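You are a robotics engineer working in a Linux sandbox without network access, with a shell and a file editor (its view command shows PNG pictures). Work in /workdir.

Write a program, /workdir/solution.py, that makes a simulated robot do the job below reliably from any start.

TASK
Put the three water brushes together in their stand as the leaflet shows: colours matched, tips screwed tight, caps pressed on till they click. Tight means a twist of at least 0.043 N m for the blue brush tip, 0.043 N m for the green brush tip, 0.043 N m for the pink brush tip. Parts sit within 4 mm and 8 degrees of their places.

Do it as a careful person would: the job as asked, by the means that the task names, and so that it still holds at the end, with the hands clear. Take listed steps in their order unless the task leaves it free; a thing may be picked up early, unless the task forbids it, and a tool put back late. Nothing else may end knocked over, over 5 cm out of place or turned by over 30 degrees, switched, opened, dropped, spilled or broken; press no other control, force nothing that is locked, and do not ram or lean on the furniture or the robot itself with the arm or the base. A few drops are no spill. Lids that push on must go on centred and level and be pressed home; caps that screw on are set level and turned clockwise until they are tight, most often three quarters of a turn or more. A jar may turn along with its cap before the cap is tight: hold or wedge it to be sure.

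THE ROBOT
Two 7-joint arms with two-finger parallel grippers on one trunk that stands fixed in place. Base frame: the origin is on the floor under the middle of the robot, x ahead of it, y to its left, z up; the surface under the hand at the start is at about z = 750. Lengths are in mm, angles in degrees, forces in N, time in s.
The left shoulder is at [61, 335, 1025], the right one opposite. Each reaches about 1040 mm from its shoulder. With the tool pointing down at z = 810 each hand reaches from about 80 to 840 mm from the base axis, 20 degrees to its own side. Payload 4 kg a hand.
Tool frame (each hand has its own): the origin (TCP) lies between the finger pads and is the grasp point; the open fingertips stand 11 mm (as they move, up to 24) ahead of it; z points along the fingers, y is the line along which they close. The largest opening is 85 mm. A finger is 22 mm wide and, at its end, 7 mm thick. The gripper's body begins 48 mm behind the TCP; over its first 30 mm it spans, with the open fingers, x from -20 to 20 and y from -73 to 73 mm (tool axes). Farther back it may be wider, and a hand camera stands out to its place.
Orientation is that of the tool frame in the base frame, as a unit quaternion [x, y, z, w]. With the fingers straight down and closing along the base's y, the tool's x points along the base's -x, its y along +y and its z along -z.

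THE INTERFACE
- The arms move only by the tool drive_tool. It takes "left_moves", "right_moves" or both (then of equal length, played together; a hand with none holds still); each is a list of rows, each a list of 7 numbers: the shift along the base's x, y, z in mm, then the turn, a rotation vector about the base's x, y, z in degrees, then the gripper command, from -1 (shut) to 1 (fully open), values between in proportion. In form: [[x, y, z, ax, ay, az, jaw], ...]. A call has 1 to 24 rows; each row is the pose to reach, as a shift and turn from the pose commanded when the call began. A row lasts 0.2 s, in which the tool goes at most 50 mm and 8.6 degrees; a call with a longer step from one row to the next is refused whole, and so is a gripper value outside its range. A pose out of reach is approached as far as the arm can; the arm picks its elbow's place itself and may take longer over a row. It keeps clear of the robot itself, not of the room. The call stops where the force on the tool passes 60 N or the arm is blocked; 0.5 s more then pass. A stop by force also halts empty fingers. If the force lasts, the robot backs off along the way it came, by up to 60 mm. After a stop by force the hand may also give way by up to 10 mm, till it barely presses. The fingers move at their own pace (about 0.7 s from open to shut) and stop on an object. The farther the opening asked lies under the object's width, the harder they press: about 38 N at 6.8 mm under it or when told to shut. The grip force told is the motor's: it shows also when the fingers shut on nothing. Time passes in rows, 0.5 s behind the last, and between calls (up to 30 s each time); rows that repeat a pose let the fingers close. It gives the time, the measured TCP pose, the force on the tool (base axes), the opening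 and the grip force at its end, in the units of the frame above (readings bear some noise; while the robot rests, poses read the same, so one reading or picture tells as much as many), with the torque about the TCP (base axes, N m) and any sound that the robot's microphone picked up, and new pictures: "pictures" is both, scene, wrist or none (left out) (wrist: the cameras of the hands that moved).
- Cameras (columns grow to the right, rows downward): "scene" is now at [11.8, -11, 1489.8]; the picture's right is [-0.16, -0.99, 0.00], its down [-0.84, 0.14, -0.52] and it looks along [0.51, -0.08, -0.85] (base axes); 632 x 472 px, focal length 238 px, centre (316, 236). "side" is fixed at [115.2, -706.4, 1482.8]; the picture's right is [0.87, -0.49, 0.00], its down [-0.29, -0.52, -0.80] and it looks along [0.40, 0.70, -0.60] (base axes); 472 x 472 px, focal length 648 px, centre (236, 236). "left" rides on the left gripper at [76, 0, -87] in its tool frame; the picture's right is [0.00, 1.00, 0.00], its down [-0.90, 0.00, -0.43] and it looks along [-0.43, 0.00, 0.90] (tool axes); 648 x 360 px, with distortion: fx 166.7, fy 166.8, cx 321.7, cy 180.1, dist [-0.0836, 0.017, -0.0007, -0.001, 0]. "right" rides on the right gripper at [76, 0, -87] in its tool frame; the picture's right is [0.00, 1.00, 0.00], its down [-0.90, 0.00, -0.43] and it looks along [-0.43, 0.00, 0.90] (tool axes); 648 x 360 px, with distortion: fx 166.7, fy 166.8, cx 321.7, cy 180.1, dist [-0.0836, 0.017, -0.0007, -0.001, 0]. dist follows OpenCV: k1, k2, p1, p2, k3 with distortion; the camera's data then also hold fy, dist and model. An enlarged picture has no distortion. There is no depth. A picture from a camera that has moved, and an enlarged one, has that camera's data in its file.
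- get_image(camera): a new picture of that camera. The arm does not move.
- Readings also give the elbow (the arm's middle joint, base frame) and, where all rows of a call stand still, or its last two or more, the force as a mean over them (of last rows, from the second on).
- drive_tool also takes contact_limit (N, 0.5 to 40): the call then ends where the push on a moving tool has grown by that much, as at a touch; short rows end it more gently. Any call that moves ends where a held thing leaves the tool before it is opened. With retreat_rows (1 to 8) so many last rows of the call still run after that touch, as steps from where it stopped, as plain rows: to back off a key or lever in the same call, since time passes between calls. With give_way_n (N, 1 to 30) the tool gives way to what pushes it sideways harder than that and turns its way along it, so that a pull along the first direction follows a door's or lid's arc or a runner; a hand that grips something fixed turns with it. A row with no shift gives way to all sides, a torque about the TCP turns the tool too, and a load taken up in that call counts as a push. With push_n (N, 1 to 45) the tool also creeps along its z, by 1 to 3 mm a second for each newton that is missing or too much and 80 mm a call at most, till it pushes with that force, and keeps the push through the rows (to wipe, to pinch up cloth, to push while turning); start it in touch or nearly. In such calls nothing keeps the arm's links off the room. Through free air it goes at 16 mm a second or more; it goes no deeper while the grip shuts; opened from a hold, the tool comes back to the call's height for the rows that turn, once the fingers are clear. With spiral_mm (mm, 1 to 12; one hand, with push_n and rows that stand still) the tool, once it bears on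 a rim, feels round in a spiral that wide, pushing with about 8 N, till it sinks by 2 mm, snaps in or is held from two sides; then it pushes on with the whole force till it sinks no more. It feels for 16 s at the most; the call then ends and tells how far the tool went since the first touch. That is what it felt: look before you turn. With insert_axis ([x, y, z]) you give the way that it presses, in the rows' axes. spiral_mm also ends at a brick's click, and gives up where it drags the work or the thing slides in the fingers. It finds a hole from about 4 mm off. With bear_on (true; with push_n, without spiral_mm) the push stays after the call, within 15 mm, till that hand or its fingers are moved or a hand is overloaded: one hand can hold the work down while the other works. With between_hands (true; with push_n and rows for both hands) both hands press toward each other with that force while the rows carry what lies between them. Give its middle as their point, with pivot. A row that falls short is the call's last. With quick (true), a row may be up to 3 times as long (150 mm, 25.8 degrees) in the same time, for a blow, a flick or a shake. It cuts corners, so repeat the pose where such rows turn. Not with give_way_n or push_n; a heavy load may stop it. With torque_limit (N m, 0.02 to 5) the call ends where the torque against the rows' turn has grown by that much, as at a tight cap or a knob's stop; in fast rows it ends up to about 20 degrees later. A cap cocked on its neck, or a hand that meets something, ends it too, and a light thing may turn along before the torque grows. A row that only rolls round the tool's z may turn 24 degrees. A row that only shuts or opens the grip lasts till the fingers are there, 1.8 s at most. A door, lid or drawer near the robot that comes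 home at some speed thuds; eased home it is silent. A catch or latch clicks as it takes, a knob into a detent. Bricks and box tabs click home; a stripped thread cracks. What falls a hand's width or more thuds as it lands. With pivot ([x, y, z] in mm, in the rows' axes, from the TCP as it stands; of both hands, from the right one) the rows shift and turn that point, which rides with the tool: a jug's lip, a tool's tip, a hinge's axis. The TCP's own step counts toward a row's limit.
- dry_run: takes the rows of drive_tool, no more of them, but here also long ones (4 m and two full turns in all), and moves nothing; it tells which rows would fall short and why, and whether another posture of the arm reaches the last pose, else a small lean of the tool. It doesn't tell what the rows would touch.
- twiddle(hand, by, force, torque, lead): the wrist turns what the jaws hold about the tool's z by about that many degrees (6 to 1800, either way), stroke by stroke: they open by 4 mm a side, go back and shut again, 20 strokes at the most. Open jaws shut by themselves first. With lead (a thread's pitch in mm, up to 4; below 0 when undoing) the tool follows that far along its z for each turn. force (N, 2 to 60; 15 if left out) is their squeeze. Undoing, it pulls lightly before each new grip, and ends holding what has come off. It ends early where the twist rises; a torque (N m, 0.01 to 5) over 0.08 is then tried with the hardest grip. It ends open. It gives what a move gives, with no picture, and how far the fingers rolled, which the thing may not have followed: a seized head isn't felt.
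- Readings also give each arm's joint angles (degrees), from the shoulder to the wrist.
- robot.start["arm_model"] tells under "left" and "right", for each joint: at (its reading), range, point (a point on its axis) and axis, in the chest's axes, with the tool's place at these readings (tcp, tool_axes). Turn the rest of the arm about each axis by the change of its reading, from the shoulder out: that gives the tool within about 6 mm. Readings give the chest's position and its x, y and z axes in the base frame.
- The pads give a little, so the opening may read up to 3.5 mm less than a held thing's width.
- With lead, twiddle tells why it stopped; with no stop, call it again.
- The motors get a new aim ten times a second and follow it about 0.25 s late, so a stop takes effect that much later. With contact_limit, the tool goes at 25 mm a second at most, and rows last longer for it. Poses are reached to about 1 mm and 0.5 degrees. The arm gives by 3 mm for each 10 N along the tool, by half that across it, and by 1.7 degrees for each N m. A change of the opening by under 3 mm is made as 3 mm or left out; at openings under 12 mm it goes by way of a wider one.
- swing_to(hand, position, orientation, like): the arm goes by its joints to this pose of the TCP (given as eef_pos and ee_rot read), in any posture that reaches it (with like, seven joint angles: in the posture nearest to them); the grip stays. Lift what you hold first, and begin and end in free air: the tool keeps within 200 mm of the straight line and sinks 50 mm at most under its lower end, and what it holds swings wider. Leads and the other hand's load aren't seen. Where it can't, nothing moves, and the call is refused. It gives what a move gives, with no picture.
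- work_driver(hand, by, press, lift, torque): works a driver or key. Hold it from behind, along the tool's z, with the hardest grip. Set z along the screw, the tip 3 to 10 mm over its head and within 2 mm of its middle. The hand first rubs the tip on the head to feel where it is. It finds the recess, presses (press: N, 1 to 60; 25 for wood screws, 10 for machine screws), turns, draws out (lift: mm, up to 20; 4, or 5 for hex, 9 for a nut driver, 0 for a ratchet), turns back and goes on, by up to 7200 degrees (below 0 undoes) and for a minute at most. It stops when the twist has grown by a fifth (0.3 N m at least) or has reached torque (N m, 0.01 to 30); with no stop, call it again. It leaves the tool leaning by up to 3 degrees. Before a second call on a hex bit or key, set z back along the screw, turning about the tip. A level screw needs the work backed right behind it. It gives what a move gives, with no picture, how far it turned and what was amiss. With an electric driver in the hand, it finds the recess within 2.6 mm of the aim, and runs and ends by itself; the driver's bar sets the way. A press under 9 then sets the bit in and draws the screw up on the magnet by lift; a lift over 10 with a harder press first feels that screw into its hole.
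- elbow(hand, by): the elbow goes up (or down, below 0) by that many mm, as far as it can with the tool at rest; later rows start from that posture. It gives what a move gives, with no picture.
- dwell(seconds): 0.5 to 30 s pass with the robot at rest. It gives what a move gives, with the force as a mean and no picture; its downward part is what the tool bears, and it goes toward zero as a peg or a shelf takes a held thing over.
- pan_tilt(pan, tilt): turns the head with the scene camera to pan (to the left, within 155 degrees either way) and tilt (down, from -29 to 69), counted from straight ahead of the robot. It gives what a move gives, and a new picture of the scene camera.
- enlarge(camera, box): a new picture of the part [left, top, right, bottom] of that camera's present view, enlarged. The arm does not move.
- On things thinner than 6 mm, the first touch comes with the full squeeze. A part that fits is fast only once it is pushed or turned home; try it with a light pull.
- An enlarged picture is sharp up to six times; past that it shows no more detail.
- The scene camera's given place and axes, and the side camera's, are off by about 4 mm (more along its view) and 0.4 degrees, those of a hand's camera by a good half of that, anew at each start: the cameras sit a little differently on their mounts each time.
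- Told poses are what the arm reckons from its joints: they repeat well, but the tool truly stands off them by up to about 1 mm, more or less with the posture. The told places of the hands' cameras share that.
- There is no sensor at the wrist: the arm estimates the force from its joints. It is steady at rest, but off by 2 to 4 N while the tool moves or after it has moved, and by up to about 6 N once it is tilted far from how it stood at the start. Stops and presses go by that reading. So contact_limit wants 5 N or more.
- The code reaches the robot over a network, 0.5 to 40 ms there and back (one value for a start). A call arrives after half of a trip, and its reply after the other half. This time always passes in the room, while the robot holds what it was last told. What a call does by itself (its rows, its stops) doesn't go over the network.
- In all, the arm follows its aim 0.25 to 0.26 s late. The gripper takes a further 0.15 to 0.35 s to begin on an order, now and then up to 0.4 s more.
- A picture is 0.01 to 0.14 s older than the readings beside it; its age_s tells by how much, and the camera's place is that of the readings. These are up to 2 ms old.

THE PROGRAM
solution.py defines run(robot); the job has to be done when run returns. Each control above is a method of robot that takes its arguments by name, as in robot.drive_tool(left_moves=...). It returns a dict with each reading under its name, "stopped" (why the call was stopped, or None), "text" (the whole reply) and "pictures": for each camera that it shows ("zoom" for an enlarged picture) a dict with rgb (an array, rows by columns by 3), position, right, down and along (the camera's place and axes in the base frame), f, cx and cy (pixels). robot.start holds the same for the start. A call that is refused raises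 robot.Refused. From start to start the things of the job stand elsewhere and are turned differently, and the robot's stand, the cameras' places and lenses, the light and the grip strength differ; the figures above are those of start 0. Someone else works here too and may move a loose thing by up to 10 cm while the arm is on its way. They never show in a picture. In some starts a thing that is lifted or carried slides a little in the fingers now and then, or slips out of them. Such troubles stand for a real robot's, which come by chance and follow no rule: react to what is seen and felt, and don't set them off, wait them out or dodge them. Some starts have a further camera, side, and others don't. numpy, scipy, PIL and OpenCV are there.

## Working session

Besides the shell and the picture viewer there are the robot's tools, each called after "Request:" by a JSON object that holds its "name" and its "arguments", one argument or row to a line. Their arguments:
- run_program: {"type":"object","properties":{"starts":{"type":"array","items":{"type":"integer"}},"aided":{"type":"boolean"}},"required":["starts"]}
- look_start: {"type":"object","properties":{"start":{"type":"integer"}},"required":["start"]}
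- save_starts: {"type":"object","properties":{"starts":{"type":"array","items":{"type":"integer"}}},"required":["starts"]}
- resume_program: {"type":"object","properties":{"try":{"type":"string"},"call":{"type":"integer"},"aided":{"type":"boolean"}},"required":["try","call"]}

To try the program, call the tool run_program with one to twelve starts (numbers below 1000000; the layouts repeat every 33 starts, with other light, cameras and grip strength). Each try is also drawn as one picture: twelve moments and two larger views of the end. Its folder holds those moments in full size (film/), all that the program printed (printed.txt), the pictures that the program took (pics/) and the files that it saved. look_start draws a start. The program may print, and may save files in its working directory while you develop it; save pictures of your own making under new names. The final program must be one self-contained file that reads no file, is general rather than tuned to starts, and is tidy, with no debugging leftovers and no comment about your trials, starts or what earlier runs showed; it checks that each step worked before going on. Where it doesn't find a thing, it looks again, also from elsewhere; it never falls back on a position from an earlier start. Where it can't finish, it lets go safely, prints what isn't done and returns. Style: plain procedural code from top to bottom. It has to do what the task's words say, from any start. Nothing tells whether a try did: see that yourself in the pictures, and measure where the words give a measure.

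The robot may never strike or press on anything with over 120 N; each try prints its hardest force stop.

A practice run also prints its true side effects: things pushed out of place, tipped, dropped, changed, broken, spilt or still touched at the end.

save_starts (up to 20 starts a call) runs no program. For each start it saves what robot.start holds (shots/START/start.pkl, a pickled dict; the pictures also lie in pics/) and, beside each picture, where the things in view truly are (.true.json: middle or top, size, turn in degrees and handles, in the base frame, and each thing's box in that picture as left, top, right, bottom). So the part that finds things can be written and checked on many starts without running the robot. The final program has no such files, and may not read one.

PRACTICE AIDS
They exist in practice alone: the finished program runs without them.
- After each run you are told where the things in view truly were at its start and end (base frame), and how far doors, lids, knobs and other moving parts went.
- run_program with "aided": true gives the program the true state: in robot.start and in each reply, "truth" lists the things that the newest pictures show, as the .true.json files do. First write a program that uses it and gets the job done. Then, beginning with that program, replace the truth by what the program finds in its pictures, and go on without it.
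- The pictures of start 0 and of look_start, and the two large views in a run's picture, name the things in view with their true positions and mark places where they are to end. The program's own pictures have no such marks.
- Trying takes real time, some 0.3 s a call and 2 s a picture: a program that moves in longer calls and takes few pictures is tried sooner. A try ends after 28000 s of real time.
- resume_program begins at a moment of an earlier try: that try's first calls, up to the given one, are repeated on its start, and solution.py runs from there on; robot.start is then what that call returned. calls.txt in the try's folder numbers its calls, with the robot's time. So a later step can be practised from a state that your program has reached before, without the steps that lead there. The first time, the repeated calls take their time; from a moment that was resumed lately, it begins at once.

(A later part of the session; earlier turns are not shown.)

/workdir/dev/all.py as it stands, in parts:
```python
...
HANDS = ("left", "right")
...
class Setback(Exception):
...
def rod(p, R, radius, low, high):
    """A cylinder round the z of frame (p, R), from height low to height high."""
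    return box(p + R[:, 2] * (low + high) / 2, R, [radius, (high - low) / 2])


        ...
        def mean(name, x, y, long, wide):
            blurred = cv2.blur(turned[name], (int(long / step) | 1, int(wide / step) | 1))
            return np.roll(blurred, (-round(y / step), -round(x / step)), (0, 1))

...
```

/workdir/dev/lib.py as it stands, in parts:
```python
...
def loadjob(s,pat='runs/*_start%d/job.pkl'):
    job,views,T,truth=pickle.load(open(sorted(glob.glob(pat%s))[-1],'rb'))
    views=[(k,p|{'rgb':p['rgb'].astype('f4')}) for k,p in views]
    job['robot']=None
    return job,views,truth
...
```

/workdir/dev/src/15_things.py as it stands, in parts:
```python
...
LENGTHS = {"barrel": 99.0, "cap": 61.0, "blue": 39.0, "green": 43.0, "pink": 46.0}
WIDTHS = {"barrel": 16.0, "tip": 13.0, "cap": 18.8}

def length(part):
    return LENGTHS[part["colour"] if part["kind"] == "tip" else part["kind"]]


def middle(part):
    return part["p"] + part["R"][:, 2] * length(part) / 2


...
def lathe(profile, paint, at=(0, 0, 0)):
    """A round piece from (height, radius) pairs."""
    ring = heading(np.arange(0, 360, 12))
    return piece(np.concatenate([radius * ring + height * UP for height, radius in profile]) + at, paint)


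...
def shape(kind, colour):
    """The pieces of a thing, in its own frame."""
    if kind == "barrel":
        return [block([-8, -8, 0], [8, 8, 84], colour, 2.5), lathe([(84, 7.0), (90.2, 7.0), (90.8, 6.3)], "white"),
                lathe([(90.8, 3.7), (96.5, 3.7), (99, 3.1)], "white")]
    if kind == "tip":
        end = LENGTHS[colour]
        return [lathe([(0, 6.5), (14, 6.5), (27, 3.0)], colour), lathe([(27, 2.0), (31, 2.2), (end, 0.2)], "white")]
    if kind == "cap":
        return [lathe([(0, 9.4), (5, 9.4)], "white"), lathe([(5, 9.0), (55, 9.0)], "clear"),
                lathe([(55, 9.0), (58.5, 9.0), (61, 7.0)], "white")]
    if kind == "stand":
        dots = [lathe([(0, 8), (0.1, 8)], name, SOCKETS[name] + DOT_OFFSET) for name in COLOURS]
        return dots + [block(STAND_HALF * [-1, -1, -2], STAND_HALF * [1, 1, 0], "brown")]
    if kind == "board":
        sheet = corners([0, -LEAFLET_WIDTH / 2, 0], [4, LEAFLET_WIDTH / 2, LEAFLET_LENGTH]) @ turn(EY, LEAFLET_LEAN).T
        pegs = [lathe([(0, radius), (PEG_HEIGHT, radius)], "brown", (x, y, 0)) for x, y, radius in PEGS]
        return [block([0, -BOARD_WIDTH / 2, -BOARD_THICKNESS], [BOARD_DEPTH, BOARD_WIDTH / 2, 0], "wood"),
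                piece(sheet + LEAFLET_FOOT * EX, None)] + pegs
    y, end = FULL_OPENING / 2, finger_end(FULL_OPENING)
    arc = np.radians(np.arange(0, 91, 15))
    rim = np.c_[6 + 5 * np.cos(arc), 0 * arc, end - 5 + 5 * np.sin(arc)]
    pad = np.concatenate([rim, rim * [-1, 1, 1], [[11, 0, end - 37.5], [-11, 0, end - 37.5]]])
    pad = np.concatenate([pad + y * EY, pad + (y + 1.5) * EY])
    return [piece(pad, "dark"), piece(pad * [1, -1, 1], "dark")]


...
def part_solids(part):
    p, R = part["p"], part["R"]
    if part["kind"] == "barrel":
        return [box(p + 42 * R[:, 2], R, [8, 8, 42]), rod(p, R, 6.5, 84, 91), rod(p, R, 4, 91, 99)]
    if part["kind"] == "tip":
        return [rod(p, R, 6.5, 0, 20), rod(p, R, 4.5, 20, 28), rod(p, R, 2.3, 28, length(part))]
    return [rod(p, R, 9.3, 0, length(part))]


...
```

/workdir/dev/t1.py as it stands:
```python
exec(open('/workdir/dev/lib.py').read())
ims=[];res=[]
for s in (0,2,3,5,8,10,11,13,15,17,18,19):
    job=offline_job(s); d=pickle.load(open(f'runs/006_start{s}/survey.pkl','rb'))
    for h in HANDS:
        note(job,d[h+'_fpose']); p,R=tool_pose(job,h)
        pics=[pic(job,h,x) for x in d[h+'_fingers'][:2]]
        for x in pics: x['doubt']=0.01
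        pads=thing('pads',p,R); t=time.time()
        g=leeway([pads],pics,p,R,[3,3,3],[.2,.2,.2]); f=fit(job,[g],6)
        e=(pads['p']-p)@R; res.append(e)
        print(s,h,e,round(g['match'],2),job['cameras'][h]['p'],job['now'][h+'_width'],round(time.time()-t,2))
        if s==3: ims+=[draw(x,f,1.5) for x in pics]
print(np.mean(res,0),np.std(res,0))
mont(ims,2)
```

View /workdir/dev/o.png

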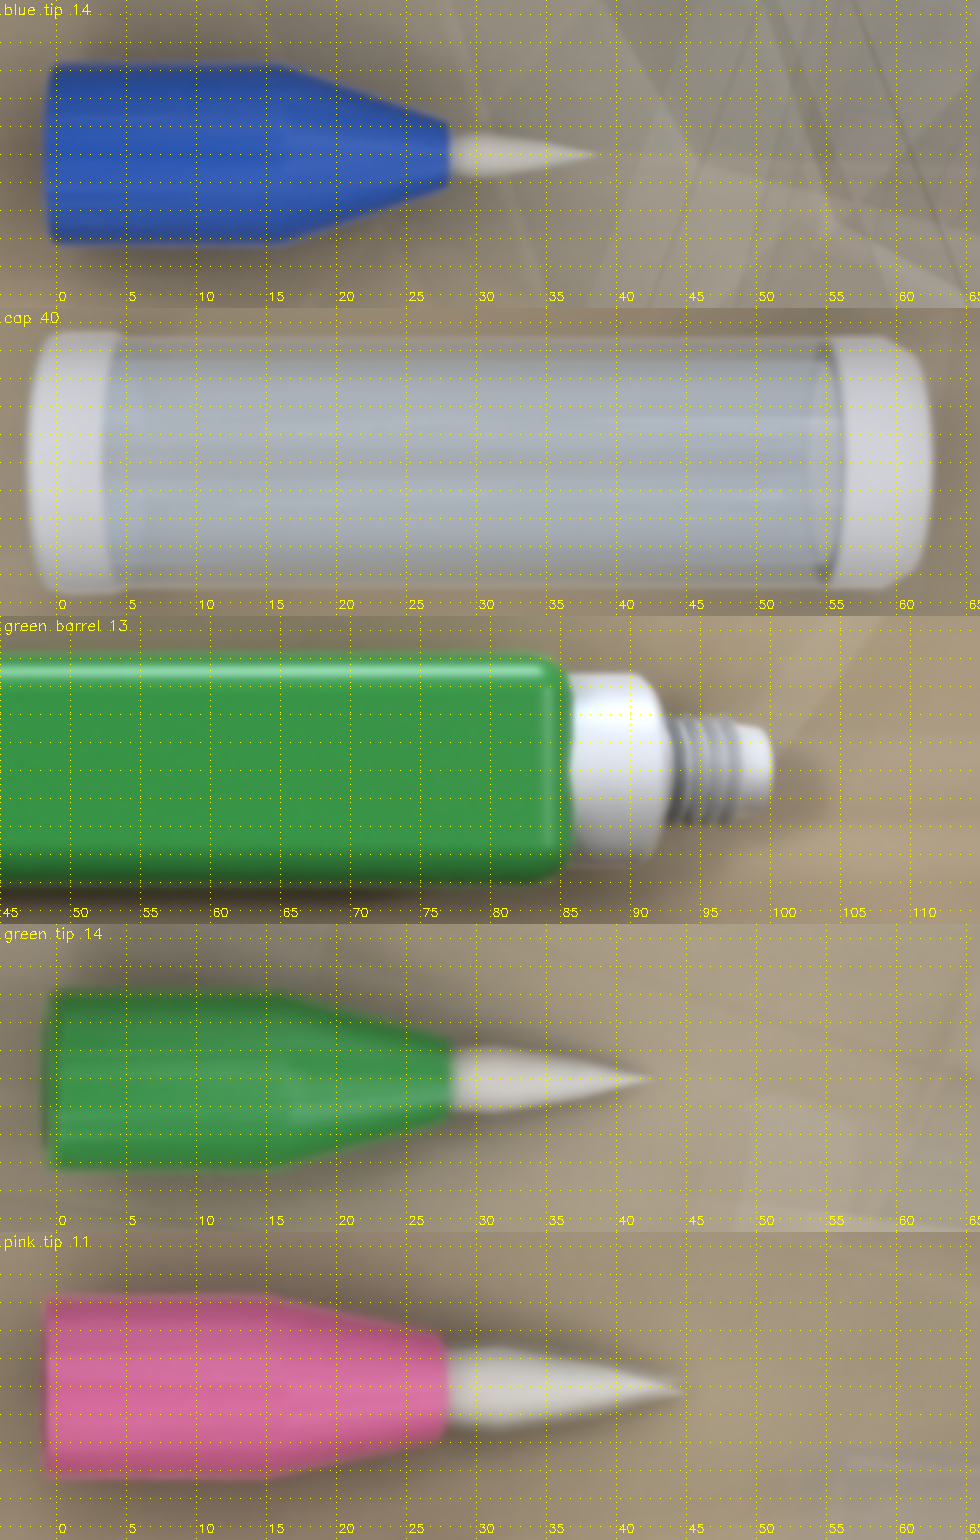

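```bash
cd /workdir && python3 - <<'E'
s=open('dev/src/15_things.py').read()
s=s.replace('''lathe([(84, 7.0), (90.2, 7.0), (90.8, 6.3)], "white"),
                lathe([(90.8, 3.7), (96.5, 3.7), (99, 3.1)], "white")]''','''lathe([(84, 6.7), (90.4, 6.7), (91.2, 6.0)], "white"),
                lathe([(91.2, 3.85), (96.7, 3.85), (99.2, 2.8)], "white")]''')
s=s.replace('''        end = LENGTHS[colour]
        return [lathe([(0, 6.5), (14, 6.5), (27, 3.0)], colour), lathe([(27, 2.0), (31, 2.2), (end, 0.2)], "white")]''','''        end, tuft = LENGTHS[colour], TUFTS[colour]
        return [lathe([(0, 6.5), (16, 6.5), (28, tuft + 0.7)], colour),
                lathe([(28, 0.9 * tuft), (28 + 0.25 * (end - 28), tuft), (end - 0.5, 0.25)], "white")]''')
s=s.replace('''WIDTHS =''','''TUFTS = {"blue": 1.6, "green": 2.3, "pink": 2.9}
WIDTHS =''')
s=s.replace("[rod(p, R, 6.5, 0, 20), rod(p, R, 4.5, 20, 28), rod(p, R, 2.3, 28, length(part))]","[rod(p, R, 6.5, 0, 19), rod(p, R, 5, 19, 28), rod(p, R, 2.5, 28, length(part))]")
open('dev/src/15_things.py','w').write(s)
E
python3 dev/t10.py >/dev/null; python3 dev/t11.py
cat > dev/t12.py <<'E'
exec(open('/workdir/dev/lib.py').read())
out=pickle.load(open('/tmp/fits.pkl','rb')); J={}; D=[]
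for s,k,g,c,n in out:
    if s not in J: J[s]=loadjob(s)
    p=[p for j,p in J[s][1] if j==k][0]
    if g['match']>.6: D.append((middle(g)-c)@p['R'])
print('residual in picture axes',np.mean(D,0),np.std(D,0),len(D))
E=np.array([J[s][0]['cameras'][h]['error'] for s in J for h in HANDS]); print('camera errors',E.mean(0),E.std(0))
print('board',np.mean([J[s][0]['board']['p'][2] for s in J]),'stand',np.mean([J[s][0]['stand']['p'][2] for s in J]))
E
python3 dev/t12.py; sed -i 's/if s==3: ims/if s in (3,8): ims/' dev/t1.py; python3 dev/t1.py | tail -1
```

```text
blue tip [-0.1  -0.18 -0.03] [0.95 0.98 0.07] along 0.27 pitch 0.7
cap [ 0.02 -0.37  0.04] [0.65 0.93 0.21] along 0.17 pitch 0.9
green barrel [ 0.13 -0.27 -0.12] [0.58 0.69 0.17] along 0.29 pitch -2.0
green tip [-0.02  0.13 -0.12] [0.67 0.56 0.19] along 0.30 pitch -11.2
pink tip [ 0.36 -0.27 -0.02] [0.65 0.64 0.07] along -0.04 pitch -10.4
residual in picture axes [-0.03  0.13  0.09] [0.73 0.77 0.39] 95
camera errors [-0.22 -0.21  1.09] [1.36 1.71 2.81]
board 761.1638676215902 stand 797.1237760192515
[ 0.12  0.51 -1.01] [2.05 1.77 2.3 ]
```

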